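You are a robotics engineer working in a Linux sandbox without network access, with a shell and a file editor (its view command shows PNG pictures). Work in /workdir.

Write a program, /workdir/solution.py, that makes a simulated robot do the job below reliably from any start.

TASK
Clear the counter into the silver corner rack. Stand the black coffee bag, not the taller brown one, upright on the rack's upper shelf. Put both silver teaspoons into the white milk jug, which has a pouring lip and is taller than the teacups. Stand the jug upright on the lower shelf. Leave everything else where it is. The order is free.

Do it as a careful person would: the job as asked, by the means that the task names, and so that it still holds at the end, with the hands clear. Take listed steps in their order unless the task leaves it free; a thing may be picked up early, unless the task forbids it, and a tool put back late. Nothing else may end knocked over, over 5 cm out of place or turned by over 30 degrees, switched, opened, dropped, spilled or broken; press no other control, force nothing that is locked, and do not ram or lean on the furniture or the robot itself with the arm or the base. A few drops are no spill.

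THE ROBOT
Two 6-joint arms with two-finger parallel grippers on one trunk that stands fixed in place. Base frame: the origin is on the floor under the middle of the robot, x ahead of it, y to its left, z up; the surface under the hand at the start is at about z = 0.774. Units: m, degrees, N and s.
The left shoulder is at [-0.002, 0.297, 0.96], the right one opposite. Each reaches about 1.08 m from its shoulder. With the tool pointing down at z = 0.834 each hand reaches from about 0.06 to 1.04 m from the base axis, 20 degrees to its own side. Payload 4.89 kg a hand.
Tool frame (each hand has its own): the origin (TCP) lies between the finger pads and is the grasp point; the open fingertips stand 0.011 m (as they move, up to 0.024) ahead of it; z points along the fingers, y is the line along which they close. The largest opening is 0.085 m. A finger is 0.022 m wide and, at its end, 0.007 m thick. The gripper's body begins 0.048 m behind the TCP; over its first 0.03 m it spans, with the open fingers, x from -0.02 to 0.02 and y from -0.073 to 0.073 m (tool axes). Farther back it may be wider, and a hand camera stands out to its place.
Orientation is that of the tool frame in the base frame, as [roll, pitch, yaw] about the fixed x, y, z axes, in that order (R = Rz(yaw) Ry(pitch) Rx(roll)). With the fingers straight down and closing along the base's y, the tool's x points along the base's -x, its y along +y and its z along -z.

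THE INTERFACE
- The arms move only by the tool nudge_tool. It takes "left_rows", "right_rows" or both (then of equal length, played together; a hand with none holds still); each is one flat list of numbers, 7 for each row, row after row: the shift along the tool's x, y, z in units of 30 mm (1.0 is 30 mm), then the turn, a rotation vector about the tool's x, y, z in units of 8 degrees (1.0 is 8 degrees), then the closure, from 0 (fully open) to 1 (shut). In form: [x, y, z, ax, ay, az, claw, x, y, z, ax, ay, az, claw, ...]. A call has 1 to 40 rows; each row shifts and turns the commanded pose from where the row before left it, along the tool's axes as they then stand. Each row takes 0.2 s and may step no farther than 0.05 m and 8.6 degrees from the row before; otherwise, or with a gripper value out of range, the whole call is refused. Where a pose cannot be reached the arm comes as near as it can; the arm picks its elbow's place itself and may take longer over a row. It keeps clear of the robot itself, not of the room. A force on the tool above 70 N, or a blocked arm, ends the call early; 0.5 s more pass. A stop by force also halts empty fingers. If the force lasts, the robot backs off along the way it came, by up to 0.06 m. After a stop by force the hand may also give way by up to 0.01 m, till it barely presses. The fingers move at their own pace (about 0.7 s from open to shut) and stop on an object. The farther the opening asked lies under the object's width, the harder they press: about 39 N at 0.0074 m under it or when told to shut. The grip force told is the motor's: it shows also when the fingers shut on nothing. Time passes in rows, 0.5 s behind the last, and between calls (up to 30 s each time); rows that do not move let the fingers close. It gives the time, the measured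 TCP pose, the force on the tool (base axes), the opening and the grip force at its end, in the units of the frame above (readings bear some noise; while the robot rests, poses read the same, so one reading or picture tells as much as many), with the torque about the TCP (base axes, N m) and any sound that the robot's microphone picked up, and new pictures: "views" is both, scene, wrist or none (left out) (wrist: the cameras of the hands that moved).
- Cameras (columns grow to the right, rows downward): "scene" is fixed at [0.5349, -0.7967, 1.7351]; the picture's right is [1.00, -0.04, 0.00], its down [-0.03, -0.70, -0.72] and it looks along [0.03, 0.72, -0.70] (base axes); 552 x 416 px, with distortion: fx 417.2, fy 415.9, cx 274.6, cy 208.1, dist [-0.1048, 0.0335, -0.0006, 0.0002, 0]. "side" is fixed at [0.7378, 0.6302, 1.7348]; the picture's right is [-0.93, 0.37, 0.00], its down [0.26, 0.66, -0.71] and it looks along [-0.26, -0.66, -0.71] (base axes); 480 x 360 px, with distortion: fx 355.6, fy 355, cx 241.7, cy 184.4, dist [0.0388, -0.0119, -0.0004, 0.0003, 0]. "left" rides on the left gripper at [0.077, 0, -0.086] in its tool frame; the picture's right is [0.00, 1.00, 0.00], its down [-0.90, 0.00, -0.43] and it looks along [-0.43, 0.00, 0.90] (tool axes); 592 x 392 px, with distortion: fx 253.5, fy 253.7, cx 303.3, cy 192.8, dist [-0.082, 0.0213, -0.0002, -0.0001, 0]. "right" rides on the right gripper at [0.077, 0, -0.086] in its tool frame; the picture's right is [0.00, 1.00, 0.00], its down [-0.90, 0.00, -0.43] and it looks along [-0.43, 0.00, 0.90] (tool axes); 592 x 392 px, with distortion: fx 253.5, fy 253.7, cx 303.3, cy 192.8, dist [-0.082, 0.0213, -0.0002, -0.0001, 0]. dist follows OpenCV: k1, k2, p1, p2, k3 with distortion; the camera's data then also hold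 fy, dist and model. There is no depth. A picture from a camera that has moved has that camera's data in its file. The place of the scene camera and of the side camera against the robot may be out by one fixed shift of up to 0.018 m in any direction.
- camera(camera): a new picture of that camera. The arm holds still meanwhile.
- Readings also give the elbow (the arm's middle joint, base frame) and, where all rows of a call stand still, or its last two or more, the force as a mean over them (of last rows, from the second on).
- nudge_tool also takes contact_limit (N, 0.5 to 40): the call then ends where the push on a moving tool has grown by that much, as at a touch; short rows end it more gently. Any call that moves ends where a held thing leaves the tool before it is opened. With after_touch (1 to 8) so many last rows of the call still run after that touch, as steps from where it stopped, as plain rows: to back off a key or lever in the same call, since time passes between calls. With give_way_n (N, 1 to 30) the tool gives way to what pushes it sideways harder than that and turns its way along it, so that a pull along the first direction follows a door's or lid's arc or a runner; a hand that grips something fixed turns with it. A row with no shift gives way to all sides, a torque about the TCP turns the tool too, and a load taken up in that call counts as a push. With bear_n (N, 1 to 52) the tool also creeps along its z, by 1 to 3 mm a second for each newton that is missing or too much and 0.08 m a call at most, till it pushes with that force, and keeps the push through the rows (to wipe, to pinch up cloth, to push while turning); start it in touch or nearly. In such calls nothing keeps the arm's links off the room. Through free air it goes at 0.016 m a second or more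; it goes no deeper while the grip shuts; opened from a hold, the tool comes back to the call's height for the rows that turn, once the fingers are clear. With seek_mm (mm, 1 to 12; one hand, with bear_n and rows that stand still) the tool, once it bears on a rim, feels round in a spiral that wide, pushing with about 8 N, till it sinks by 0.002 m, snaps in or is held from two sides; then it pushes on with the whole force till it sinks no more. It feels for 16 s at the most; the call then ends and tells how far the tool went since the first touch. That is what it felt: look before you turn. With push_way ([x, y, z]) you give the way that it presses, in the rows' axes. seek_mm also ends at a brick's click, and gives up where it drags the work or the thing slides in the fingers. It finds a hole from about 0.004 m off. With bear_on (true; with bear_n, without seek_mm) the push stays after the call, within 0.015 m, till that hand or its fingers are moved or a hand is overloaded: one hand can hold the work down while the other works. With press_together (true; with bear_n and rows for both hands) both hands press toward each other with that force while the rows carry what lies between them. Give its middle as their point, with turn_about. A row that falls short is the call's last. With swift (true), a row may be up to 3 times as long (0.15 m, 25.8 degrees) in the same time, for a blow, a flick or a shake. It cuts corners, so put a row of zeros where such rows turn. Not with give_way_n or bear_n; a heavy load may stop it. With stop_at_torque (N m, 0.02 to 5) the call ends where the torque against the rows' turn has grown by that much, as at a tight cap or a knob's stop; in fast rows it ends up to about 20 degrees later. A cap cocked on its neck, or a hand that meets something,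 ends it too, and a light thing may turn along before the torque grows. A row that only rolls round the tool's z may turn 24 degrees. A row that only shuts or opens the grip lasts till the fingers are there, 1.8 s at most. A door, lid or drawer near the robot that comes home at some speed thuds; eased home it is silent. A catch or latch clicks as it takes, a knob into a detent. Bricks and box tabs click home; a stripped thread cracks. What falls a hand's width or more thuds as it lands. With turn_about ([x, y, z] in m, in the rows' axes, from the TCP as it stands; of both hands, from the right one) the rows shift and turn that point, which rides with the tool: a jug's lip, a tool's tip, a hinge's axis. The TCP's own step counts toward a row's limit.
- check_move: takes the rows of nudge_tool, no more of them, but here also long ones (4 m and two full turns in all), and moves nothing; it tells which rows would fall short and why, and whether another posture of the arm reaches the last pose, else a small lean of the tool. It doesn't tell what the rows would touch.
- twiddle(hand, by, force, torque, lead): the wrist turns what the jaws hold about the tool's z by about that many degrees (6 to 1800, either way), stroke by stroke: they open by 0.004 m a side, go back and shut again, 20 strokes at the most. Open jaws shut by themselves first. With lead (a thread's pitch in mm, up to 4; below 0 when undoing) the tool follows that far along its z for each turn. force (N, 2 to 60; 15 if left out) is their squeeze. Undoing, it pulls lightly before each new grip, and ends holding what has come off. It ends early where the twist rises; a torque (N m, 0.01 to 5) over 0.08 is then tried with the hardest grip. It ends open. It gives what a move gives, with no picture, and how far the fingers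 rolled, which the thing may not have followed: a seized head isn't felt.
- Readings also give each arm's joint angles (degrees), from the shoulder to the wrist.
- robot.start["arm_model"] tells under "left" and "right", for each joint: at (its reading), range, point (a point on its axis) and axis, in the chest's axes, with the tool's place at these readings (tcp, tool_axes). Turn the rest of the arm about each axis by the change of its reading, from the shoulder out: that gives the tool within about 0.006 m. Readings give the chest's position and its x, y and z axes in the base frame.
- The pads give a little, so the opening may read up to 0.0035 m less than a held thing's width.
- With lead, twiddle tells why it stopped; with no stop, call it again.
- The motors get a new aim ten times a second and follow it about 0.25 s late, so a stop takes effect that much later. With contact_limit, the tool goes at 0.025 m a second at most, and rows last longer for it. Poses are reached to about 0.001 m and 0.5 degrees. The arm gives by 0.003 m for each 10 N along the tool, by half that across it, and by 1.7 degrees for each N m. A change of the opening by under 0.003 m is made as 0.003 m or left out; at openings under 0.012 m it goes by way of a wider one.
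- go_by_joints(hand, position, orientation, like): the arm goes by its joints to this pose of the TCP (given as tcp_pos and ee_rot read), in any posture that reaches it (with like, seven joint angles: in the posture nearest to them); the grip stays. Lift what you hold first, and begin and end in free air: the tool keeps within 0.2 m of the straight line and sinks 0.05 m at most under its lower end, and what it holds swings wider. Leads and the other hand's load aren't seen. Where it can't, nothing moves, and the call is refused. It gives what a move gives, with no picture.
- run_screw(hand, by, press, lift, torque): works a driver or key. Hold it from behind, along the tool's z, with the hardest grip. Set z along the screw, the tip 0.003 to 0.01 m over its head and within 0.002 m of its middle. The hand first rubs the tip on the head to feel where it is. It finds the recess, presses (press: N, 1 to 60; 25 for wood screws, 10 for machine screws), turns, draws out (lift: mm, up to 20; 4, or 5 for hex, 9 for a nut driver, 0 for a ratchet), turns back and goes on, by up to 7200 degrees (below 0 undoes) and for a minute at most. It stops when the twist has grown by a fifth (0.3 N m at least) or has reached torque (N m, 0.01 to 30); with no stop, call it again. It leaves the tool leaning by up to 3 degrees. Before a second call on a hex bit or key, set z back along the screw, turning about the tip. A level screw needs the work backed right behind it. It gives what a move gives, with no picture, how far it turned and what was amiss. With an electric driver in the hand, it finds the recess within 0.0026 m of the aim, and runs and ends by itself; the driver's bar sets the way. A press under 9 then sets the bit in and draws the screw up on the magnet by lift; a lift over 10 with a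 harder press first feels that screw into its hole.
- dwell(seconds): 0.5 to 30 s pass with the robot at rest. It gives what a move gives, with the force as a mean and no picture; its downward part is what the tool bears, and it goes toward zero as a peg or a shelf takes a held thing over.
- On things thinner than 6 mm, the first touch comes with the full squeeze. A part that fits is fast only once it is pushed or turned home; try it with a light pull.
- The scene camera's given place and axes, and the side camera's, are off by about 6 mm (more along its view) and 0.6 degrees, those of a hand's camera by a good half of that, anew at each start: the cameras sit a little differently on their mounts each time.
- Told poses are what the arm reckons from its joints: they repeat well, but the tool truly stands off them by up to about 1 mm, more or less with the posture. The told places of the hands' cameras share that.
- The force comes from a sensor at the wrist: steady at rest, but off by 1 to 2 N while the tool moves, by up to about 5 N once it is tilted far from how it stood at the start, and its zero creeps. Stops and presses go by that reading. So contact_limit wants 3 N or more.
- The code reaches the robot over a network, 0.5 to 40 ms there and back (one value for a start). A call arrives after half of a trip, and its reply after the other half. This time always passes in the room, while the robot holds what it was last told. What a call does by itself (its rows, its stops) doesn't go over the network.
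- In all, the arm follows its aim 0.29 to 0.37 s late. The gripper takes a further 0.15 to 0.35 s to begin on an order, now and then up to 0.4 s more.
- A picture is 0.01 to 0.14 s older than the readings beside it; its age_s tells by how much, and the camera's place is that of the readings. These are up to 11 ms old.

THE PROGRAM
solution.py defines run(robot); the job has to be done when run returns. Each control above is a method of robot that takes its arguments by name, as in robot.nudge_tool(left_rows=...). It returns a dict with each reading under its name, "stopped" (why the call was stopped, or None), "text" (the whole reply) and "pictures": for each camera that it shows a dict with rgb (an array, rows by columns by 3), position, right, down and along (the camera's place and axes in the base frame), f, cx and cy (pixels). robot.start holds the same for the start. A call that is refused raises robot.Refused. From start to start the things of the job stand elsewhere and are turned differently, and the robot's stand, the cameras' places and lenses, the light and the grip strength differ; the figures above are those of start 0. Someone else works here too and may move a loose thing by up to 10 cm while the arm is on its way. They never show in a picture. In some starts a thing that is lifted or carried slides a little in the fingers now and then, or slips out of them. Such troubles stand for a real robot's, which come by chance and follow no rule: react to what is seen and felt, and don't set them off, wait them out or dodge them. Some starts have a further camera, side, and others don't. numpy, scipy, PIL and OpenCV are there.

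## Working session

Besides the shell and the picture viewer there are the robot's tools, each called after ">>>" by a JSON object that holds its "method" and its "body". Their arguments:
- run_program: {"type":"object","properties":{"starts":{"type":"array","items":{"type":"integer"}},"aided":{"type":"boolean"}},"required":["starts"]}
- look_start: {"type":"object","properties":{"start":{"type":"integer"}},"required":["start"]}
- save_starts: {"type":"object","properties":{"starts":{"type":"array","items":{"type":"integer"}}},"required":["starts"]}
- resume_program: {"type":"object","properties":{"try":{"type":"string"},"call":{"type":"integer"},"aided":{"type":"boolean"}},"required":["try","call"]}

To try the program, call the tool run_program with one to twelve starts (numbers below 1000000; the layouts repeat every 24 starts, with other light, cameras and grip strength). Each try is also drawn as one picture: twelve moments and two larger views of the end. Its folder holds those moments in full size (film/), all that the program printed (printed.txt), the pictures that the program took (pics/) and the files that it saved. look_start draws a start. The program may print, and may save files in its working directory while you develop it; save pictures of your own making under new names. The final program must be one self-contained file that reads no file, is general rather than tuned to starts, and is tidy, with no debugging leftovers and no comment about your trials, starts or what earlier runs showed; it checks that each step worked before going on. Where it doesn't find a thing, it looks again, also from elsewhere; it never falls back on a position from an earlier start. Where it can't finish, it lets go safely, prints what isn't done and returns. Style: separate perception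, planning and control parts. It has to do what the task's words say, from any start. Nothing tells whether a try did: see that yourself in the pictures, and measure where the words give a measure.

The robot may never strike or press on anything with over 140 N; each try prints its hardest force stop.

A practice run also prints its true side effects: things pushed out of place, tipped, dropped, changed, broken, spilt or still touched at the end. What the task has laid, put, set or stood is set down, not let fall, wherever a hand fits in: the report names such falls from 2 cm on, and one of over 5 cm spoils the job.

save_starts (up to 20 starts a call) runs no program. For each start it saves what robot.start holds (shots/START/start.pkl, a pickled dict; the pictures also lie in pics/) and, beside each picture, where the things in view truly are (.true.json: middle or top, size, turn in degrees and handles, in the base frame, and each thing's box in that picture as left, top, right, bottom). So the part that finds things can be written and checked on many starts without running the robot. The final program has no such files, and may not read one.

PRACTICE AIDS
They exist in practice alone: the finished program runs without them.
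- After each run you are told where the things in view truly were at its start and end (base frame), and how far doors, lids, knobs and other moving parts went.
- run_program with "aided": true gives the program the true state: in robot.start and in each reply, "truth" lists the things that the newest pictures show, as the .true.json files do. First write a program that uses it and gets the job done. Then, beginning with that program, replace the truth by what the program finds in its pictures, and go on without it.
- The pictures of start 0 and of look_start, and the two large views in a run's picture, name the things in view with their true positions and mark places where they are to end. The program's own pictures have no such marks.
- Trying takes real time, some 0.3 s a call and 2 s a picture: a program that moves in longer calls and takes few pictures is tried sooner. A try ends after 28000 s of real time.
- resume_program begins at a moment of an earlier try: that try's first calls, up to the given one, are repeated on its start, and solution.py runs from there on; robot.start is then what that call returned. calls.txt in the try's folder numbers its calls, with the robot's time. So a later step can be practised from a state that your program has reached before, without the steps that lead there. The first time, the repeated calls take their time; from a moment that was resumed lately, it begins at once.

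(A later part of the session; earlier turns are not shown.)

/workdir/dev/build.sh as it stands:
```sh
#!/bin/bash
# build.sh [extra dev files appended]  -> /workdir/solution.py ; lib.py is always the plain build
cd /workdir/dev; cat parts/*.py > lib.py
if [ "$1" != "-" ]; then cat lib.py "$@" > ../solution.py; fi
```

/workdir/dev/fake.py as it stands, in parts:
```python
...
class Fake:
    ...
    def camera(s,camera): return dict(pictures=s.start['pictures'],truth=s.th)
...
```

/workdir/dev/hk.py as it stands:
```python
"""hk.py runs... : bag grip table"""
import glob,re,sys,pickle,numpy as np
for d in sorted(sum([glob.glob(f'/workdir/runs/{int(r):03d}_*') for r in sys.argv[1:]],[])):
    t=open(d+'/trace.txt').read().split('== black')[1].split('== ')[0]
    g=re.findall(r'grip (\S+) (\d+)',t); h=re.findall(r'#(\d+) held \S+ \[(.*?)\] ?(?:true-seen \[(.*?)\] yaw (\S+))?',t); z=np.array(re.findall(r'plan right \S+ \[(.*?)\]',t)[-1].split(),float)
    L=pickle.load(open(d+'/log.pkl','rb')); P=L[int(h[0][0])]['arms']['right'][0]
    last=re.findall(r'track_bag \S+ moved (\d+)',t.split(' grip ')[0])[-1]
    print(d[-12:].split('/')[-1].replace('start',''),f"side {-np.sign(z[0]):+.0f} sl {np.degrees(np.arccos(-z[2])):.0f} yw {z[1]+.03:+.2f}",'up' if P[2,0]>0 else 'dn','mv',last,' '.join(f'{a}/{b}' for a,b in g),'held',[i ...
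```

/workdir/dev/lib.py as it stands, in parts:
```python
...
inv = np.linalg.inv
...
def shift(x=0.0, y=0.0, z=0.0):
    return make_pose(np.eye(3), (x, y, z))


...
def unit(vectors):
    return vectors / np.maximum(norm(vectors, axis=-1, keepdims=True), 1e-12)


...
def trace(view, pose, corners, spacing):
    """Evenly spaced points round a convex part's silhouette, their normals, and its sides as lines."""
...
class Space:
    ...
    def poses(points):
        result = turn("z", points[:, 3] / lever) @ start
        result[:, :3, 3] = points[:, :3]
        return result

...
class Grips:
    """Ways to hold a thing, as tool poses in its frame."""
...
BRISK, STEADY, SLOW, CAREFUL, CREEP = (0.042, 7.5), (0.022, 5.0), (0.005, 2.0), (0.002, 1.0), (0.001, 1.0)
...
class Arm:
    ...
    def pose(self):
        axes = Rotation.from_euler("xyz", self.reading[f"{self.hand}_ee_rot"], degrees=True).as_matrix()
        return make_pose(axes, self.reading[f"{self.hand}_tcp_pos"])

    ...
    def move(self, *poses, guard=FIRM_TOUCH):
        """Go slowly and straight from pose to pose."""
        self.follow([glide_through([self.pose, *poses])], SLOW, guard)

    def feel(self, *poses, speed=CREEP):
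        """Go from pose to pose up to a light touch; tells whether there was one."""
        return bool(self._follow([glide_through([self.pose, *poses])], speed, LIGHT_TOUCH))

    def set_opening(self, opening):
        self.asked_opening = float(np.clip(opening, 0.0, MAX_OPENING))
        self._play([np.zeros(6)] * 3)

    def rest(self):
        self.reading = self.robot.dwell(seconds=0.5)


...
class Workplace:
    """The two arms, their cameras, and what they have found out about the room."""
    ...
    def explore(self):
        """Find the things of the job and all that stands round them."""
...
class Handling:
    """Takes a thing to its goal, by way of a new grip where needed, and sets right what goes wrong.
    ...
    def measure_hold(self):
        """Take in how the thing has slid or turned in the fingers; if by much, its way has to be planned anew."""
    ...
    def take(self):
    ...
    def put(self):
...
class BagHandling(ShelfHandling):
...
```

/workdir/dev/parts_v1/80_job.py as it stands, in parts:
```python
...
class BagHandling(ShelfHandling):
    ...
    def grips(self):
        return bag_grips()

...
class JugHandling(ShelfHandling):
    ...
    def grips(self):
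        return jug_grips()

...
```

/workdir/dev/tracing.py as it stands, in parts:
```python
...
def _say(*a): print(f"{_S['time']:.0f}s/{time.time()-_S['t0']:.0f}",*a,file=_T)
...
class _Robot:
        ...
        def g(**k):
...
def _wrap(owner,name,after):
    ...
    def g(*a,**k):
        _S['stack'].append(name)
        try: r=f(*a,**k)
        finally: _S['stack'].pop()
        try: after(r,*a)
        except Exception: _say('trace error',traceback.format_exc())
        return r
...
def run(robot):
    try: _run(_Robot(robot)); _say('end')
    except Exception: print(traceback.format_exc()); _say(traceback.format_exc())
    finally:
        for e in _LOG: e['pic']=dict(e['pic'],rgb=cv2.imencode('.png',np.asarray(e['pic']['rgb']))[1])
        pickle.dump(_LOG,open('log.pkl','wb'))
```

View /workdir/view/sheet.png

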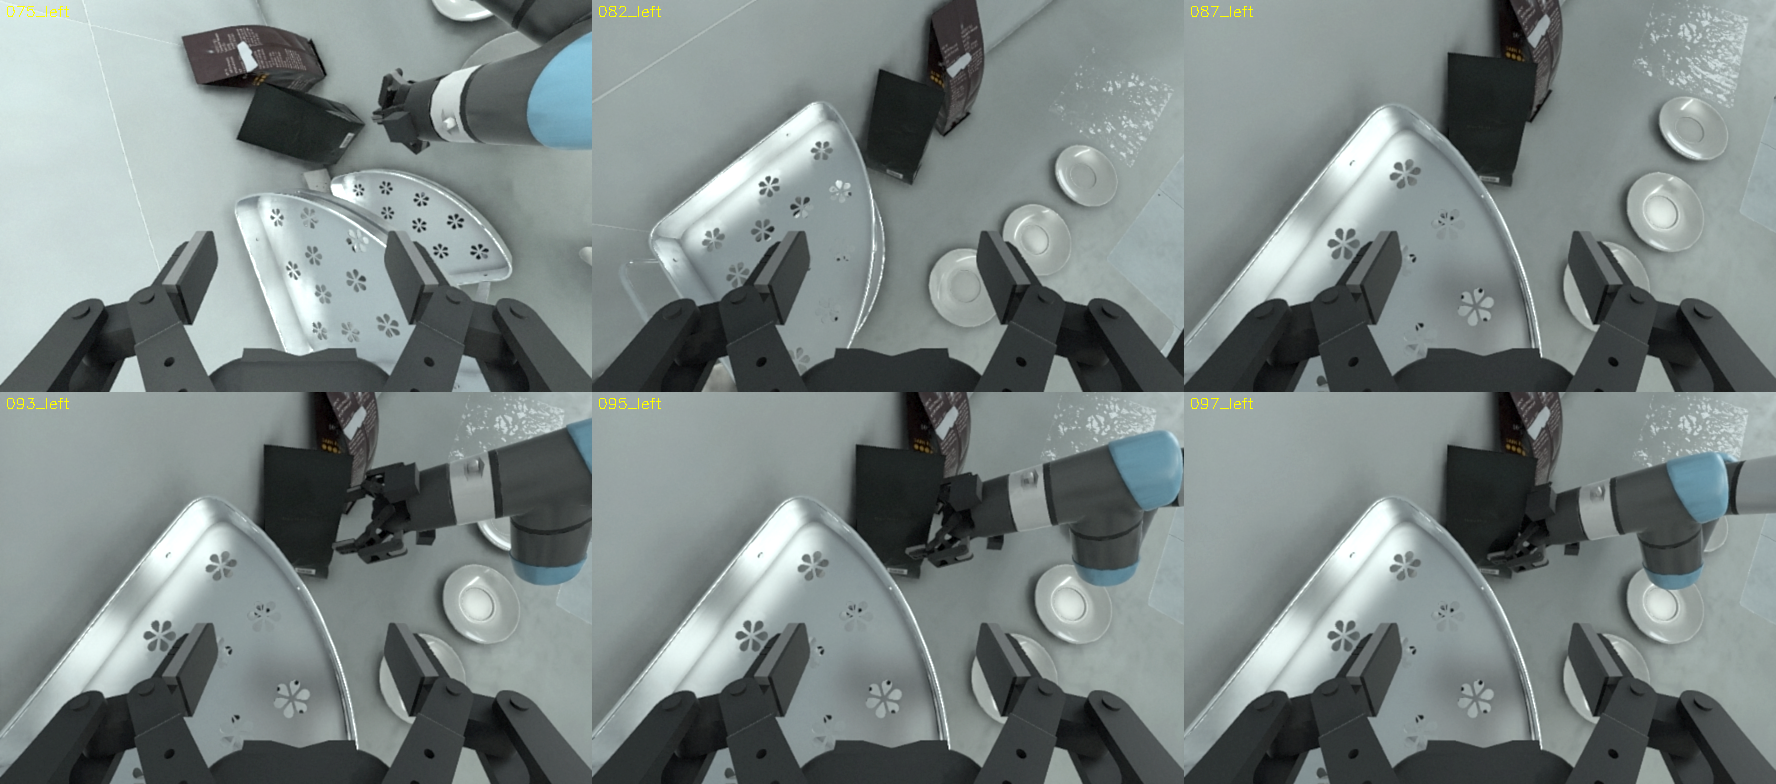

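```bash
cd /workdir/dev; sed -n '/^def bag_shape/,/^def /p' parts/20_shapes.py; tail -9 parts/20_shapes.py; python hk.py 27 28 35 41; cat x4.py
```

```text
RACK = rack_shape()
# A bag's printed front faces +y; its sealed top edge runs along x, above the front.
BAG_HALF_WIDTH = 0.0592
BAG_BELLY = (0.0, 0.003, 0.1)
BAG = Shape("black coffee bag", [pouch(BAG_HALF_WIDTH, [(0.0, -0.043, 0.029), (0.05, -0.042, 0.035), (0.097, -0.036, 0.040),
                                                        (0.16, -0.002, 0.044), (0.232, 0.043, 0.045)])])
BROWN_BAG = Shape("brown coffee bag", [pouch(0.052, [(0.0, -0.044, 0.035), (0.06, -0.046, 0.040), (0.12, -0.040, 0.043),
                                                     (0.19, -0.01, 0.045), (0.278, 0.040, 0.044)])])

027_1 side +1 sl 52 yw +0.11 dn mv 13 5.3/46 3.8/46 3.6/46 4.2/46 3.6/46 3.4/46 4.0/46 3.4/46 3.8/46 3.7/46 held [12, -1, -1, -1, 14, -2] 104 []
027_13 side -1 sl 52 yw -0.11 up mv 5 6.1/47 4.5/46 4.2/46 3.8/46 3.7/46 3.5/46 4.0/46 held [-5, 0, 12, 0, -11, -2] -14 []
027_2 side +1 sl 58 yw +0.00 dn mv 6 6.5/37 5.4/37 5.2/37 5.6/37 held [1, 0, 12, 1, 5, 2] 6 []
027_20 side +1 sl 58 yw +0.00 up mv 6 6.7/47 3.0/20 2.2/15 1.8/15 2.3/15 1.9/14 1.4/14 2.2/14 2.4/14 1.8/14 held [-26, 2, 29, 0, -54, 0] 8 []
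027_21 side +1 sl 58 yw +0.12 up mv 5 5.7/47 4.5/46 3.6/46 4.4/46 held [-4, 1, 13, -1, -10, 0] 10 []
027_3 side +1 sl 52 yw +0.00 up mv 8 6.2/47 4.6/47 5.0/47 4.7/47 held [-6, 2, 11, 0, -3, 0] 11 []
027_5 side -1 sl 47 yw +0.10 up mv 10 5.3/47 3.0/46 3.0/46 2.8/46 4.6/41 4.6/41 3.9/41 held [2, -1, 21, 0, -12, -1] -12 []
027_7 side +1 sl 58 yw +0.00 dn mv 3 6.9/40 6.5/40 4.8/39 5.1/39 4.3/39 5.0/39 4.9/39 held [4, -3, 12, 0, 11, 0] 11 []
027_8 side +1 sl 47 yw -0.01 dn mv 8 6.0/44 4.5/43 4.1/43 4.8/43 held [4, -1, 13, -3, 7, -4] 9 []
027_9 side -1 sl 58 yw +0.00 up mv 10 6.0/44 4.7/44 5.2/43 4.9/43 4.3/43 4.8/43 3.8/43 held [-4, 2, 12, -3, -12, 0] -15 []
028_100 side +1 sl 52 yw +0.00 dn mv 1 4.8/46 3.8/44 2.8/43 3.8/39 3.5/39 4.0/39 3.3/39 held [13, -4, 15, 1, 45, -6] 6 []
028_102 side -1 sl 52 yw +0.00 dn mv 18 6.7/46 5.3/46 4.4/45 4.4/45 held [4, 0, 11, 0, 6, -1] -7 []
028_106 side -1 sl 58 yw +0.00 dn mv 3 6.6/47 4.5/47 4.6/47 4.7/47 held [4, 0, 10, 1, 7, -1] -6 []
028_107 side -1 sl 58 yw -0.12 up mv 13 6.3/47 4.1/46 4.1/46 3.6/46 3.8/46 3.6/46 3.7/46 held [-7, 1, 12, 0, -20, 0] -17 []
028_108 side -1 sl 58 yw +0.00 up mv 2 4.1/40 3.9/40 3.0/40 2.9/40 held [-3, 1, 10, -1, -5, -3] -10 []
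028_110 side +1 sl 52 yw +0.00 dn mv 2 6.6/32 6.6/32 6.1/31 5.5/31 held [2, -3, 11, 1, 4, -1] 8 []
028_111 side +1 sl 58 yw +0.00 dn mv 5 6.6/39 6.0/39 6.1/39 5.2/39 held [3, -2, 9, -1, 7, -1] 12 []
028_112 side -1 sl 58 yw +0.00 up mv 17 5.7/47 4.7/47 3.6/46 3.2/46 4.1/46 3.3/46 3.3/46 held [-6, 0, 11, 1, -14, -2] -12 []
028_96 side -1 sl 58 yw +0.00 up mv 2 7.1/45 5.3/44 3.4/44 3.0/44 3.5/44 3.9/44 3.7/44 held [-8, 0, 13, 0, -13, -1] -14 []
028_97 side +1 sl 52 yw +0.00 dn mv 3 6.3/45 4.8/45 4.2/45 4.2/45 held [0, -2, 13, 1, 5, -1] 9 []
035_100 side +1 sl 52 yw +0.00 dn mv 0 5.7/46 4.4/46 4.3/46 4.2/46 held [1, -1, 10, 2, 6, 0] 10 ['0.00']
035_104 side +1 sl 58 yw -0.12 up mv 12 5.7/47 5.2/46 4.3/46 4.0/46 held [-6, 0, -9, 0, -11, 3] 6 ['0.00']
035_107 side -1 sl 58 yw -0.12 up mv 14 6.0/47 4.8/47 3.5/46 3.2/46 3.0/46 3.5/46 3.2/46 held [-8, 0, 11, 0, -26, 2] 0 ['0.00']
035_113 side +1 sl 58 yw +0.00 dn mv 5 6.0/46 4.9/46 4.7/46 4.9/46 held [4, -3, 12, -2, 8, -1] 15 ['0.00']
035_114 side -1 sl 58 yw +0.00 dn mv 12 6.7/46 5.5/46 4.9/46 4.8/46 held [4, 0, 9, 0, 6, -1] -9 ['0.00']
035_115 side -1 sl 58 yw +0.00 dn mv 14 6.2/47 5.2/47 4.3/46 4.8/46 held [4, -1, 10, 1, 6, -2] -9 ['0.02']
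035_117 side +1 sl 58 yw +0.00 up mv 8 5.5/44 5.1/44 4.2/44 4.6/44 held [-4, 2, 14, -1, -7, 1] 9 ['0.02']
035_118 side -1 sl 58 yw +0.00 dn mv 14 6.6/38 5.2/38 4.8/38 4.6/38 held [4, 0, 9, 1, 9, -3] -3 ['0.32', '0.14', '0.15']
035_119 side +1 sl 58 yw +0.12 up mv 4 5.8/47 4.2/47 4.2/47 4.0/47 held [-2, 1, 13, -1, -9, 1] 10 ['0.24', '0.18', '0.04']
035_121 side +1 sl 58 yw +0.00 dn mv 4 5.8/47 2.9/42 3.4/42 3.4/42 held [9, -2, 11, 1, 4, -1] 6 ['0.00']
041_145 side +1 sl 58 yw +0.00 dn mv 1 6.2/47 4.6/46 4.3/46 4.4/46 held [4, -1, 10, -2, 3, -1] 8 ['0.00']
041_158 side +1 sl 58 yw +0.00 dn mv 5 6.8/47 5.3/46 4.9/46 4.6/46 held [5, -3, 10, 0, 9, -1] 9 ['0.00']
041_162 side -1 sl 58 yw +0.00 dn mv 12 6.8/46 4.3/39 3.4/39 3.4/39 3.6/39 3.8/39 2.9/39 held [10, 2, 12, 0, 13, 3] -14 ['0.38', '0.15', '0.21', '0.07']
041_164 side +1 sl 58 yw +0.00 up mv 8 6.3/47 4.8/46 3.8/46 4.0/46 held [-9, 1, -1, 0, -11, 2] 9 ['0.00']
041_165 side +1 sl 58 yw +0.00 up mv 10 5.8/47 4.3/47 4.5/47 4.6/47 held [-4, 0, 11, -2, -5, 1] 7 ['0.02']

KEYS={(0.8, -0.383): 0, (0.856, -0.315): 1, (0.833, -0.299): 2, (0.822, -0.268): 3, (0.876, -0.265): 4, (0.816, -0.322): 5, (0.842, -0.362): 6, (0.804, -0.376): 7, (0.906, -0.371): 8, (0.935, -0.26): 9}
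LOC=[(58,.033,.10,28)]*3+[(58,.033,.10,40)]*3+[(58,.033,.10,48)]*2+[(58,.040,.088,46)]*2
def _run(robot):
    W=Workplace(robot); th=robot.start['truth']; a,w=W.arms['right'],W.arms['left']
    def bag(th): return [t for t in th if t['name']=='coffee bag' and t.get('size',[0]*3)[2]<.25][0]
    t=bag(th); P=_true_pose(t); z0=P[2,3]; key=KEYS[min(KEYS,key=lambda k:norm(np.subtract(k,t['centre'][:2])))]; slant,d,z,o=LOC[key]; rng=np.random.default_rng(key)
    r=[t for t in th if 'lower' in t['name']][0]; rack=shift(*r['top'])@shift(z=-.0135)@turn('z',r['yaw']+90)
    B=Thing(BAG,P); W.scene=Scene(z0,rack@shift(.143),[Thing(RACK,rack),B]); W.park(a,w); _say('== loc',slant,d,z,o)
    def look(): robot.camera(camera='right'); return np.array(bag(_S['truth'])['centre'])
    side=-np.sign(P[0,0])
    def grip(slump):
        return shift(side*(.0592-d+rng.uniform(-.003,.003)),.004+slump*.28,z+rng.uniform(-.003,.003))@turn('x',-3)@turn('y',side*slant)@TOOL_DOWN@turn('z',90+90*side)
    G=G0=P@grip(0); W.travel(a,a.kinematics.inverse(shift(z=.02)@G@shift(z=-.08))); a.move(shift(z=.02)@G@shift(z=-.02),G)
    def stuck(H):
        c=look(); a.move(shift(z=.018)@H); u=look()[2]-c[2]; a.move(H); return round(u*1e3)
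    for k in range(6):
        c0=look(); a.set_opening(o/1000); a.rest(); f=[a.squeeze]; out=[]
        try:
            H=shift(z=.06)@G; a.move(H); out.append(look()-c0-.06*UP); a.rest(); f.append(a.squeeze)
            for j in range(2):
                A=shift(-.1,0,.06)@H; A[:3,:3]=(turn('z',12)@H)[:3,:3]; a.follow([glide(H,A),glide(A,H)],STEADY); robot.dwell(seconds=5)
            out.append(look()-c0-.06*UP); a.rest(); f.append(a.squeeze)
        except Trouble: pass
        H=shift(*(G0-G)[:2,3],-.003)@G
        with contextlib.suppress(Trouble): a.move(H)
        a.set_opening(.085); u=stuck(H); _say('R',f,*[np.round(v@P[:3,:3]*1e3).astype(int) for v in out],'HOOK' if u>6 else '',u)
        if u>6:
            for name in('shut','pitch','yaw','fwd'):
              with contextlib.suppress(Trouble):
                D=shift(z=-.02)@H
                if name=='shut': a.set_opening(0); a.rest(); a.set_opening(.085)
                if name=='pitch': a.move(D,D@turn('y',18),D@turn('y',-18),H,guard=25)
                if name=='yaw': a.move(D,D@turn('x',20),D@turn('x',-20),H,guard=25)
                if name=='fwd': a.move(D@shift(z=.025),shift(z=-.04)@H@shift(z=-.04),H,guard=25)
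                u=stuck(H); _say('R   ',name,u)
                if u<=6: break
            else: return
        c=look()
        if c[2]<z0+.105: _say('R fell'); return
        Q=_true_pose(bag(_S['truth'])); yaw=(wrap(bearing(Q[:3,0])-bearing(P[:3,0]))+90)%180-90
        G=shift(*c[:2],z0)@turn('z',bearing(P[:3,0])+yaw)@shift(y=-.014)@grip(.022); a.move(G)
```

```bash
cd /workdir/dev; cat > x8.py <<'EOF'

def _run(robot):
    W=Workplace(robot); a=W.arms['right']; a.asked_opening=.045; np.set_printoptions(precision=3,suppress=True,linewidth=200)
    def st(t):
        robot.camera(camera='side'); robot.camera(camera='left'); a.rest()
        b=[x for x in _S['truth'] if x['name']=='coffee bag' and 'top_z' in x]
        print(t,a.pose[:3,3],a.opening,a.squeeze,a.reading['right_ft_force'],a.reading['right_torque'],b and (b[0]['centre'],b[0]['top_z']))
    st('lifted'); P=a.pose
    print(a.feel(shift(z=-.07)@P,speed=SLOW)); st('touch')
    with contextlib.suppress(Trouble): a.move(shift(z=-.07)@P)
    st('down'); a.set_opening(.085); st('open')
    a.move(shift(*-.04*unit(a.pose[:2,2]))@a.pose); st('out')
EOF
./build.sh tracing.py x8.py
```

```text
(no output)
```

>>> {"method": "resume_program", "body": {"try": "040_start145", "call": 83, "aided": true}}

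```text
start 145: the program ran to its end; ended at 254 s after 19 calls; force stops 0; side effects: none; picture: runs/042_start145/film.png
truly, at the start (base frame, m): coffee bag middle [0.941, -0.308, 0.887], turned -92.0 degrees; corner rack upper shelf top [0.86, -0.014, 1.034], turned -92.0 degrees; teaspoon middle [0.357, 0.114, 0.778], turned -117.0 degrees; milk jug middle [0.589, 0.114, 0.821], turned -49.0 degrees; teaspoon middle [0.475, 0.428, 0.778], turned 65.0 degrees; corner rack lower shelf top [0.86, -0.014, 0.784], turned -92.0 degrees
truly, at the end (base frame, m): coffee bag middle [0.929, -0.284, 0.886]; corner rack upper shelf top [0.86, -0.014, 1.034], turned -92.0 degrees; teaspoon middle [0.357, 0.114, 0.778], turned -117.0 degrees; milk jug middle [0.589, 0.114, 0.821], turned -49.0 degrees; teaspoon middle [0.475, 0.428, 0.778], turned 65.0 degrees; corner rack lower shelf top [0.86, -0.014, 0.784], turned -92.0 degrees; coffee bag middle [0.93, -0.452, 0.91], turned -92.0 degrees; corner rack middle [0.837, -0.035, 0.947], turned -92.0 degrees; saucer middle [0.611, -0.167, 0.781], turned -92.0 degrees; saucer middle [0.562, -0.353, 0.781], turned -52.0 degrees; saucer middle [0.565, -0.567, 0.781], turned -12.0 degrees
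lifted [ 0.899 -0.283  0.93 ] 0.0462 4.8 [-3.2, -1.0, -4.2] [0.15, -0.14, 0.03] ([0.93, -0.279, 0.949], 1.064)
True
touch [ 0.9   -0.284  0.866] 0.0462 4.4 [-3.6, -1.1, -2.4] [0.15, -0.21, 0.03] ([0.931, -0.28, 0.887], 1.004)
down [ 0.899 -0.283  0.861] 0.0462 5.2 [-3.2, -1.8, 1.6] [0.16, -0.26, 0.07] ([0.93, -0.28, 0.884], 1.001)
open [ 0.899 -0.283  0.861] 0.085 0.1 [-2.0, -1.0, -0.4] [0.12, -0.14, 0.05] ([0.929, -0.282, 0.886], 1.002)
out [ 0.863 -0.298  0.86 ] 0.085 0.1 [-1.5, -1.1, -1.2] [0.18, -0.18, 0.07] ([0.929, -0.284, 0.886], 1.002)
```

```bash
cd /workdir/dev; cat > x8.py <<'EOF'

def _run(robot):
    print(robot.start['text'][:1500])
    for c in('side','left','right','scene'): robot.camera(camera=c)
    print([(b['centre'],b['top_z']) for b in _S['truth'] if b['name']=='coffee bag' and 'top_z' in b][:1])
EOF
./build.sh tracing.py x8.py; cat sl.py; python sl.py 27 28 35 37 38 39 41 | cut -c1-200
```

```text
import glob,re,sys,collections,math
C=collections.defaultdict(lambda:[0,0]); per=[]
for pat in sys.argv[1:]:
  for f in sorted(glob.glob(f'/workdir/runs/0{pat}_*/trace.txt')):
    on=False; s=''; plans=[]
    for l in open(f):
        if ' == ' in l: on='teaspoon' in l
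        if not on: continue
        m=re.search(r'plan (\w+) ([\d.]+) \[(.*)\]',l)
        if m: plans.append((float(m[2]),round(math.degrees(math.acos(-float(m[3].split()[2]))))))
        if 'delivery' in l and plans:
            lean=plans[-1][1] if len(plans)<2 or plans[-2][0]<=10 or plans[-1][0]+4<plans[-2][0] else plans[-2][1]; plans=[]; C[lean][0]+=1; s+=f' {lean}'
        if 'stop' in l and 'left the tool' in l and 'TROUBLE' not in l: C[lean][1]+=1; s+='!'
    per.append(f.split('start')[1].split('/')[0]+':'+s)
print(' | '.join(per)); print(sorted(C.items()))
1: 35 14 35 | 13: 0 35 35 | 2: 35 35 | 20: 30 35 35 | 21: 35 30! 30 35! 35 | 3: 35 35 | 5: 0 35 35 | 7: 35 35 | 8: 35 35 | 9: 0 35 35 | 100: 35 0! 35! | 102: 35 35! 35! 35 | 106: 0 35! 28 30! 30! 35! 
[(0, [29, 4]), (14, [17, 4]), (24, [11, 0]), (28, [7, 1]), (30, [21, 4]), (35, [154, 23]), (60, [4, 0])]
```

>>> {"method": "resume_program", "body": {"try": "040_start145", "call": 84, "aided": true}}

```text
start 145: the program ran to its end; ended at 247 s after 4 calls; force stops 0; side effects: coffee bag black tipped; coffee bag black is still touched; coffee bag black was dropped, not set down; coffee bag was let fall 8 cm into its place; picture: runs/043_start145/film.png
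truly, at the start (base frame, m): coffee bag middle [0.941, -0.308, 0.887], turned -92.0 degrees; corner rack upper shelf top [0.86, -0.014, 1.034], turned -92.0 degrees; teaspoon middle [0.357, 0.114, 0.778], turned -117.0 degrees; milk jug middle [0.589, 0.114, 0.821], turned -49.0 degrees; teaspoon middle [0.475, 0.428, 0.778], turned 65.0 degrees; corner rack lower shelf top [0.86, -0.014, 0.784], turned -92.0 degrees
truly, at the end (base frame, m): coffee bag middle [0.9, -0.035, 1.145]; corner rack upper shelf top [0.86, -0.014, 1.034], turned -92.0 degrees; teaspoon middle [0.357, 0.114, 0.778], turned -117.0 degrees; milk jug middle [0.589, 0.114, 0.821], turned -49.0 degrees; corner rack lower shelf top [0.86, -0.014, 0.784], turned -92.0 degrees; corner rack middle [0.837, -0.035, 0.947], turned -92.0 degrees
time: 246.7
left_tcp_pos: [0.7898, 0.2413, 1.38]
left_ee_rot: [-179.9, 52.4, 105.2]
left_ft_force: [1.7, -1.3, -1.5]
left_torque: [-0.06, 0.12, -0.09]
left_opening: 0.0851
left_grip_force: 0.1
left_joint angles: [-11.9, 33.3, 0.0, 25.1, 62.5, 37.7, -84.7]
left_elbow: [0.2902, 0.4613, 1.3149]
right_tcp_pos: [0.8398, -0.0318, 1.2089]
right_ee_rot: [175.6, 52.4, -156.3]
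right_ft_force: [-2.2, -1.5, -0.8]
right_torque: [0.2, -0.21, 0.04]
right_opening: 0.0451
right_grip_force: 0.0
right_joint angles: [14.3, 30.4, 0.0, 66.7, 148.7, 78.2, -5.8]
right_elbow: [0.2672, -0.3602, 1.3269]
right joints allow a turn about the tool's z of: [180.0, -170.0]
chest position: [0.0002, -0.0, 0.9599]
chest axes: [[1.0, 0.0, 0.0], [0.0, 1.0, 0.0], [0.0, 0.0, 1.0]]
stopped in row 33 (right hand): the held thing left the tool; the commanded pose is now the measured one
[([0.9, -0.035, 1.146], 1.275)]
```

View /workdir/runs/043_start145/film.png

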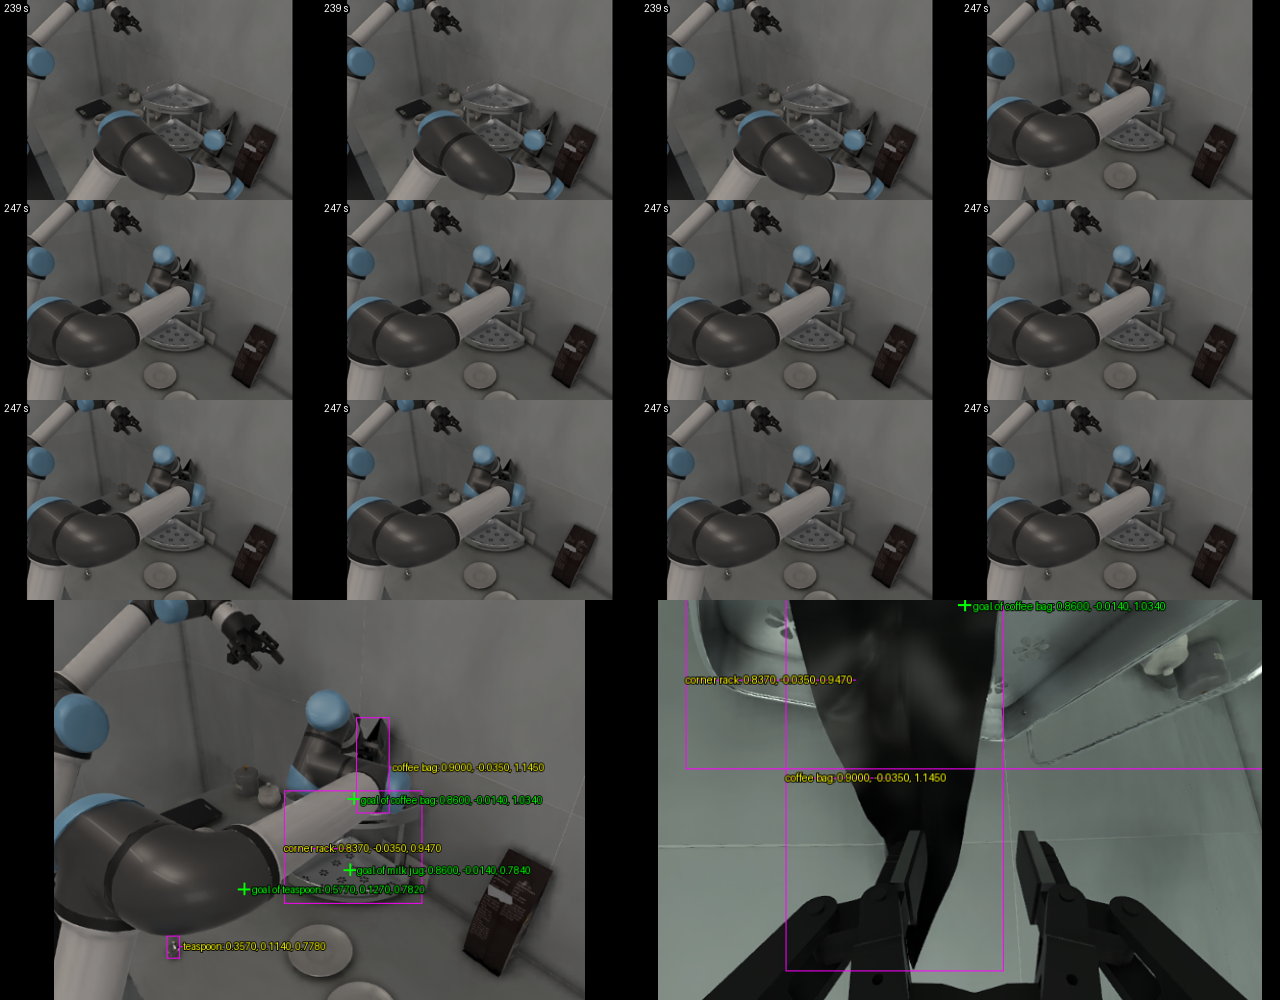

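```bash
cd /workdir/dev; cat > x9.py <<'EOF'

CONDS=list(itertools.product((45,39),(-8,0,8),(0,6)))
def _run(robot):
    W=Workplace(robot); W.explore(); B=W.found.bag; h=BagHandling(W,B); D=[]
    _wrap(_G,'plan_delivery',lambda d,*a:D.append(d)); h.run(); spot,legs=D[-1]
    rng=np.random.default_rng(int(abs(B.pose[0,3])*1e7)); W.park=lambda *a:None; wt=h.watcher
    Handling.post_watcher=lambda s,*a:setattr(s,'watcher',wt)
    for k in [*rng.permutation(len(CONDS)),*rng.permutation(len(CONDS)),*rng.permutation(len(CONDS))][:12]:
        w,dz,dx=CONDS[k]; g=BagHandling(W,B); _S['h']=g; g.arm,g.choice=h.arm,h.choice; G=g.grips
        T=shift(np.sign(G.poses[h.choice][0,2])*dx/1e3,0,dz/1e3); g.grips=Grips(T@G.poses,T@G.entries,T@G.exits,G.costs,w/1e3,G.opening)
        C=inv(G.poses[h.choice])@g.grips.poses[h.choice]; P=np.concatenate(legs)@C; P=P[len(P)//3:]
        g.delivery=lambda start:(spot,[P[::-1],P]); g.measure_hold=lambda:_try(lambda:Handling.measure_hold(g))
        _say('== cond',w,dz,dx)
        try: g.take(); g.put()
        except Trouble as e: print('ended',e); return
def _try(f):
    with contextlib.suppress(Trouble): f()
EOF
./build.sh tracing.py x9.py; cat > bn.py <<'EOF'
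import glob,re,sys,numpy as np,collections
R=[]
for d in sorted(sum([glob.glob(f'/workdir/runs/{int(r):03d}_*') for r in sys.argv[1:]],[])):
    for k,t in enumerate(open(d+'/trace.txt').read().split('== cond')[1:]):
        c=tuple(map(int,t.split('\n')[0].split())); g=[(float(a),int(b)) for a,b in re.findall(r'grip (\S+) (\d+)',t)]
        h=re.findall(r'held \S+ \[(.*?)\]',t); h=np.array(h[0].split(),float) if h else np.full(6,99.); s=[float(x) for x in re.findall(r'stirred (\S+)',t)]
        tr=[x[:50] for x in re.findall(r'TROUBLE (.*)',t) if 'slid' not in x]
        if len(g)>=3: R.append((c,g[0][0],g[2][0],g[2][1],abs(h[4]),h[2],len(s)>1))
        if tr or len(s)>1 or abs(h[4])>18: print(d[-12:].replace('start',''),k,c,' '.join(f'{a}/{b}' for a,b in g),h[[0,2,4]],s,tr)
def show(k,rows):
    A=np.array([r[1:] for r in rows],float); print(k,len(A),'F %.1f %.1f op %.0f'%tuple(A[:,:3].mean(0)),'rot',np.percentile(A[:,3],(50,80,100)).round(),'hooks',int(A[:,5].sum()))
for c in sorted({r[0] for r in R}): show(c,[r for r in R if r[0]==c])
for i in range(len(R[0][0])):
    for v in sorted({r[0][i] for r in R}): show((i,v),[r for r in R if r[0][i]==v])
EOF
```

```text
(no output)
```

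>>> {"method": "run_program", "body": {"starts": [144,147,150,151,154,156,158,159,162,164], "aided": true}}

```text
start 144: the program ran to its end; ended at 763 s after 411 calls; force stops 0; side effects: none; picture: runs/044_start144/film.png
truly, at the start (base frame, m): coffee bag middle [0.8, -0.383, 0.891], turned 26.0 degrees; corner rack upper shelf top [0.852, -0.065, 1.039], turned -91.0 degrees; teaspoon middle [0.349, 0.082, 0.782], turned 30.0 degrees; milk jug middle [0.519, -0.068, 0.825], turned -165.0 degrees; teaspoon middle [0.297, 0.253, 0.782], turned -74.0 degrees; corner rack lower shelf top [0.852, -0.065, 0.789], turned -91.0 degrees
truly, at the end (base frame, m): coffee bag middle [0.831, -0.053, 1.153]; teaspoon middle [0.349, 0.082, 0.782], turned 30.0 degrees; milk jug middle [0.519, -0.068, 0.825], turned -165.0 degrees; teaspoon middle [0.297, 0.253, 0.782], turned -74.0 degrees; corner rack lower shelf top [0.852, -0.065, 0.789], turned -91.0 degrees; corner rack middle [0.829, -0.087, 0.951], turned -91.0 degrees; saucer middle [0.607, -0.225, 0.786], turned -91.0 degrees; coffee bag middle [0.932, -0.502, 0.914], turned -91.0 degrees

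start 147: the program ran to its end; ended at 249 s after 132 calls; force stops 0; side effects: coffee bag black tipped; coffee bag black was dropped, not set down; coffee bag was let fall 5 cm into its place; picture: runs/044_start147/film.png
truly, at the start (base frame, m): coffee bag middle [0.821, -0.385, 0.889], turned 131.0 degrees; corner rack upper shelf top [0.89, -0.121, 1.037], turned -94.0 degrees; teaspoon middle [0.434, -0.046, 0.78], turned 151.0 degrees; milk jug middle [0.639, -0.021, 0.823], turned -94.0 degrees; teaspoon middle [0.405, 0.069, 0.78], turned 14.0 degrees; corner rack lower shelf top [0.89, -0.121, 0.787], turned -94.0 degrees
truly, at the end (base frame, m): coffee bag middle [0.899, -0.19, 1.083]; corner rack upper shelf top [0.89, -0.121, 1.037], turned -94.0 degrees; teaspoon middle [0.434, -0.046, 0.78], turned 151.0 degrees; milk jug middle [0.639, -0.021, 0.823], turned -94.0 degrees; teaspoon middle [0.405, 0.069, 0.78], turned 14.0 degrees; corner rack lower shelf top [0.89, -0.121, 0.787], turned -94.0 degrees; corner rack middle [0.866, -0.141, 0.949], turned -94.0 degrees
ended it is not between the fingers

start 150: the program ran to its end; ended at 695 s after 423 calls; force stops 0; side effects: none; picture: runs/044_start150/film.png
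truly, at the start (base frame, m): coffee bag middle [0.833, -0.299, 0.891], turned 7.0 degrees; corner rack upper shelf top [0.853, 0.032, 1.038], turned -86.0 degrees; teaspoon middle [0.365, -0.139, 0.782], turned -155.0 degrees; milk jug middle [0.525, 0.043, 0.825], turned -15.0 degrees; teaspoon middle [0.366, 0.34, 0.782], turned 144.0 degrees; corner rack lower shelf top [0.853, 0.032, 0.788], turned -86.0 degrees
truly, at the end (base frame, m): coffee bag middle [0.835, 0.049, 1.152]; corner rack upper shelf top [0.853, 0.032, 1.038], turned -86.0 degrees; teaspoon middle [0.365, -0.139, 0.782], turned -155.0 degrees; milk jug middle [0.525, 0.043, 0.825], turned -15.0 degrees; teaspoon middle [0.366, 0.34, 0.782], turned 144.0 degrees; corner rack lower shelf top [0.853, 0.032, 0.788], turned -86.0 degrees; corner rack middle [0.832, 0.009, 0.951], turned -86.0 degrees; saucer middle [0.621, -0.146, 0.785], turned -86.0 degrees
black coffee bag: it is not where it was expected
black coffee bag: it has slid in the fingers

start 151: the program ran to its end; ended at 391 s after 221 calls; force stops 0; side effects: coffee bag black is still touched; picture: runs/044_start151/film.png
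truly, at the start (base frame, m): coffee bag middle [0.822, -0.268, 0.885], turned 163.0 degrees; corner rack upper shelf top [0.85, -0.021, 1.033], turned -92.0 degrees; teaspoon middle [0.384, -0.17, 0.776], turned -98.0 degrees; milk jug middle [0.571, 0.023, 0.819], turned 59.0 degrees; teaspoon middle [0.361, 0.075, 0.776], turned -127.0 degrees; corner rack lower shelf top [0.85, -0.021, 0.783], turned -92.0 degrees
truly, at the end (base frame, m): coffee bag middle [0.873, -0.043, 1.142]; corner rack upper shelf top [0.85, -0.021, 1.033], turned -92.0 degrees; teaspoon middle [0.384, -0.17, 0.776], turned -98.0 degrees; milk jug middle [0.571, 0.023, 0.819], turned 59.0 degrees; teaspoon middle [0.361, 0.075, 0.776], turned -127.0 degrees; corner rack lower shelf top [0.85, -0.021, 0.783], turned -92.0 degrees; corner rack middle [0.827, -0.043, 0.945], turned -92.0 degrees
ended it is not where it was expected

start 154: the program ran to its end; ended at 701 s after 408 calls; force stops 0; side effects: none; picture: runs/044_start154/film.png
truly, at the start (base frame, m): coffee bag middle [0.876, -0.265, 0.892], turned 22.0 degrees; corner rack upper shelf top [0.879, 0.004, 1.04], turned -89.0 degrees; teaspoon middle [0.298, -0.126, 0.784], turned 70.0 degrees; milk jug middle [0.593, 0.131, 0.826], turned 49.0 degrees; teaspoon middle [0.291, 0.399, 0.784], turned -46.0 degrees; corner rack lower shelf top [0.879, 0.004, 0.79], turned -89.0 degrees
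truly, at the end (base frame, m): coffee bag middle [0.863, 0.021, 1.154]; corner rack upper shelf top [0.879, 0.004, 1.04], turned -89.0 degrees; teaspoon middle [0.298, -0.126, 0.784], turned 70.0 degrees; milk jug middle [0.593, 0.131, 0.826], turned 49.0 degrees; teaspoon middle [0.291, 0.399, 0.784], turned -46.0 degrees; corner rack lower shelf top [0.879, 0.004, 0.79], turned -89.0 degrees; corner rack middle [0.857, -0.018, 0.952], turned -89.0 degrees; saucer middle [0.639, -0.163, 0.787], turned -89.0 degrees

start 156: the program ran to its end; ended at 663 s after 396 calls; force stops 0; side effects: none; picture: runs/044_start156/film.png
truly, at the start (base frame, m): coffee bag middle [0.925, -0.092, 0.896], turned 56.0 degrees; corner rack upper shelf top [0.905, 0.16, 1.044], turned -87.0 degrees; teaspoon middle [0.34, 0.113, 0.787], turned 38.0 degrees; milk jug middle [0.657, 0.262, 0.83], turned 136.0 degrees; teaspoon middle [0.356, 0.292, 0.787], turned 115.0 degrees; corner rack lower shelf top [0.905, 0.16, 0.794], turned -87.0 degrees
truly, at the end (base frame, m): coffee bag middle [0.87, 0.173, 1.158]; corner rack upper shelf top [0.905, 0.16, 1.044], turned -87.0 degrees; teaspoon middle [0.34, 0.113, 0.787], turned 38.0 degrees; milk jug middle [0.657, 0.262, 0.83], turned 136.0 degrees; teaspoon middle [0.356, 0.292, 0.787], turned 115.0 degrees; corner rack lower shelf top [0.905, 0.16, 0.794], turned -87.0 degrees; corner rack middle [0.884, 0.137, 0.956], turned -87.0 degrees; saucer middle [0.67, -0.013, 0.791], turned -87.0 degrees

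start 158: the program ran to its end; ended at 244 s after 130 calls; force stops 0; side effects: none; picture: runs/044_start158/film.png
truly, at the start (base frame, m): coffee bag middle [0.816, -0.322, 0.885], turned -176.0 degrees; corner rack upper shelf top [0.851, -0.08, 1.033], turned -91.0 degrees; teaspoon middle [0.285, 0.045, 0.776], turned -136.0 degrees; milk jug middle [0.59, 0.049, 0.819], turned -15.0 degrees; teaspoon middle [0.429, 0.326, 0.776], turned 60.0 degrees; corner rack lower shelf top [0.851, -0.08, 0.783], turned -91.0 degrees
truly, at the end (base frame, m): coffee bag middle [0.867, -0.106, 1.146]; corner rack upper shelf top [0.851, -0.08, 1.033], turned -91.0 degrees; teaspoon middle [0.285, 0.045, 0.776], turned -136.0 degrees; milk jug middle [0.59, 0.049, 0.819], turned -15.0 degrees; teaspoon middle [0.429, 0.326, 0.776], turned 60.0 degrees; corner rack lower shelf top [0.851, -0.08, 0.783], turned -91.0 degrees; corner rack middle [0.828, -0.102, 0.945], turned -91.0 degrees; saucer middle [0.605, -0.237, 0.78], turned -91.0 degrees
ended it is not where it was expected

start 159: the program ran to its end; ended at 345 s after 191 calls; force stops 0; side effects: coffee bag black is still touched; picture: runs/044_start159/film.png
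truly, at the start (base frame, m): coffee bag middle [0.842, -0.362, 0.896], turned 165.0 degrees; corner rack upper shelf top [0.9, -0.077, 1.044], turned -93.0 degrees; teaspoon middle [0.348, -0.256, 0.787], turned 75.0 degrees; milk jug middle [0.616, -0.059, 0.83], turned 2.0 degrees; teaspoon middle [0.469, 0.192, 0.787], turned 165.0 degrees; corner rack lower shelf top [0.9, -0.077, 0.794], turned -93.0 degrees
truly, at the end (base frame, m): coffee bag middle [0.893, -0.181, 1.162]; corner rack upper shelf top [0.901, -0.078, 1.044], turned -93.0 degrees; teaspoon middle [0.348, -0.256, 0.787], turned 75.0 degrees; milk jug middle [0.616, -0.059, 0.83], turned 2.0 degrees; teaspoon middle [0.469, 0.192, 0.787], turned 165.0 degrees; corner rack lower shelf top [0.901, -0.078, 0.794], turned -93.0 degrees; corner rack middle [0.877, -0.099, 0.956], turned -93.0 degrees; saucer middle [0.65, -0.227, 0.791], turned -93.0 degrees
ended it is not where it was expected

start 162: the program ran to its end; ended at 239 s after 126 calls; force stops 0; side effects: coffee bag black is still touched; picture: runs/044_start162/film.png
truly, at the start (base frame, m): coffee bag middle [0.906, -0.371, 0.889], turned 12.0 degrees; corner rack upper shelf top [0.874, -0.085, 1.037], turned -92.0 degrees; teaspoon middle [0.284, -0.255, 0.78], turned 13.0 degrees; milk jug middle [0.592, 0.018, 0.823], turned -106.0 degrees; teaspoon middle [0.334, 0.197, 0.78], turned 29.0 degrees; corner rack lower shelf top [0.874, -0.085, 0.787], turned -92.0 degrees
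truly, at the end (base frame, m): coffee bag middle [0.86, -0.07, 1.149]; corner rack upper shelf top [0.874, -0.085, 1.037], turned -92.0 degrees; teaspoon middle [0.284, -0.255, 0.78], turned 13.0 degrees; milk jug middle [0.592, 0.018, 0.823], turned -106.0 degrees; teaspoon middle [0.334, 0.197, 0.78], turned 29.0 degrees; corner rack lower shelf top [0.874, -0.085, 0.787], turned -92.0 degrees; corner rack middle [0.851, -0.106, 0.949], turned -92.0 degrees; teacup middle [0.924, 0.15, 0.804], turned -122.0 degrees; saucer middle [0.626, -0.239, 0.784], turned -92.0 degrees; teacup middle [0.821, 0.208, 0.804], turned -107.0 degrees
ended it is not where it was expected

start 164: the program ran to its end; ended at 165 s after 79 calls; force stops 0; side effects: coffee bag black is still touched; picture: runs/044_start164/film.png
truly, at the start (base frame, m): coffee bag middle [0.832, -0.69, 0.899], turned 114.0 degrees; corner rack upper shelf top [1.044, -0.474, 1.046], turned -141.0 degrees; teaspoon middle [0.849, -0.089, 0.79], turned -26.0 degrees; milk jug middle [0.831, -0.232, 0.833], turned -64.0 degrees; teaspoon middle [0.994, 0.257, 0.79], turned -169.0 degrees; corner rack lower shelf top [1.044, -0.474, 0.796], turned -141.0 degrees
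truly, at the end (base frame, m): coffee bag middle [1.066, -0.524, 1.157]; corner rack upper shelf top [1.044, -0.474, 1.046], turned -141.0 degrees; teaspoon middle [0.849, -0.089, 0.79], turned -26.0 degrees; milk jug middle [0.831, -0.232, 0.833], turned -64.0 degrees; teaspoon middle [0.994, 0.257, 0.79], turned -169.0 degrees; corner rack lower shelf top [1.044, -0.474, 0.796], turned -141.0 degrees; corner rack middle [1.013, -0.47, 0.959], turned -141.0 degrees; teacup middle [1.254, -0.357, 0.814], turned -171.0 degrees
black coffee bag: it has slid in the fingers
ended stopped in row 9 (right hand): the held thing left the tool; the commanded pose is now the measured one
```

```bash
cd /workdir/dev; python bn.py 44
```

```text
044_147 0 (45, -8, 6) 3.5/34 3.1/34 3.3/34 5.7/24 [-8.  8.  1.] [0.12, 0.13, 0.14, 0.09] []
044_147 1 (39, 8, 0) 5.0/39 0.0/14 [99. 99. 99.] [] ['it is not between the fingers in ']
044_151 2 (45, 0, 0) 5.7/47 4.6/45 3.5/45 3.8/45 [ 6. 15. 22.] [0.0] []
044_151 4 (45, -8, 0) 6.7/47 5.2/46 5.1/46 4.7/46 [ 3. 10.  6.] [0.42, 0.25, 0.16, 0.12, 0.09] []
044_151 5 (45, 8, 6)  [99. 99. 99.] [] ['it is not where it was expected in take']
044_158 1 (39, -8, 0) 7.1/42 6.2/42 5.4/41 5.3/41 [6. 8. 6.] [0.44, 0.26, 0.21, 0.14, 0.11] ['it is not where it was expected in inspect']
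044_159 3 (39, -8, 6) 8.2/40 3.9/40 3.1/39 4.4/35 [30. 25. 27.] [0.34, 0.32, 0.44, 0.42, 0.43] ['it is not where it was expected in inspect']
044_162 2 (39, 0, 0)  [99. 99. 99.] [] ['it is not where it was expected in take']
044_164 0 (45, -8, 6) 4.4/46 [99. 99. 99.] [] ['stopped in row 9 (right hand): the held thing left']
(39, -8, 0) 5 F 7.2 6.0 op 40 rot [ 5.  7. 10.] hooks 1
(39, -8, 6) 5 F 7.7 6.2 op 41 rot [ 5. 11. 27.] hooks 1
(39, 0, 0) 5 F 7.5 6.4 op 39 rot [ 6.  9. 12.] hooks 0
(39, 0, 6) 4 F 7.2 6.4 op 41 rot [4. 5. 6.] hooks 0
(39, 8, 0) 7 F 6.5 5.3 op 41 rot [6. 7. 7.] hooks 0
(39, 8, 6) 4 F 6.8 5.5 op 41 rot [6. 7. 8.] hooks 0
(45, -8, 0) 6 F 6.3 5.4 op 46 rot [6. 6. 6.] hooks 1
(45, -8, 6) 7 F 6.1 5.3 op 45 rot [5. 6. 9.] hooks 1
(45, 0, 0) 5 F 5.9 4.2 op 46 rot [ 8. 12. 22.] hooks 0
(45, 0, 6) 5 F 6.4 5.1 op 46 rot [4. 7. 9.] hooks 0
(45, 8, 0) 5 F 5.2 4.4 op 46 rot [8. 8. 8.] hooks 0
(45, 8, 6) 4 F 5.7 4.3 op 46 rot [6. 7. 9.] hooks 0
(0, 39) 30 F 7.1 5.9 op 40 rot [ 6.  7. 27.] hooks 2
(0, 45) 32 F 6.0 4.8 op 46 rot [ 6.  8. 22.] hooks 2
(1, -8) 23 F 6.7 5.7 op 43 rot [ 6.  6. 27.] hooks 4
(1, 0) 19 F 6.7 5.5 op 43 rot [ 6.  8. 22.] hooks 0
(1, 8) 20 F 6.1 4.9 op 43 rot [6. 8. 9.] hooks 0
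(2, 0) 33 F 6.4 5.3 op 43 rot [ 6.  8. 22.] hooks 2
(2, 6) 29 F 6.6 5.5 op 44 rot [ 6.  7. 27.] hooks 2
```

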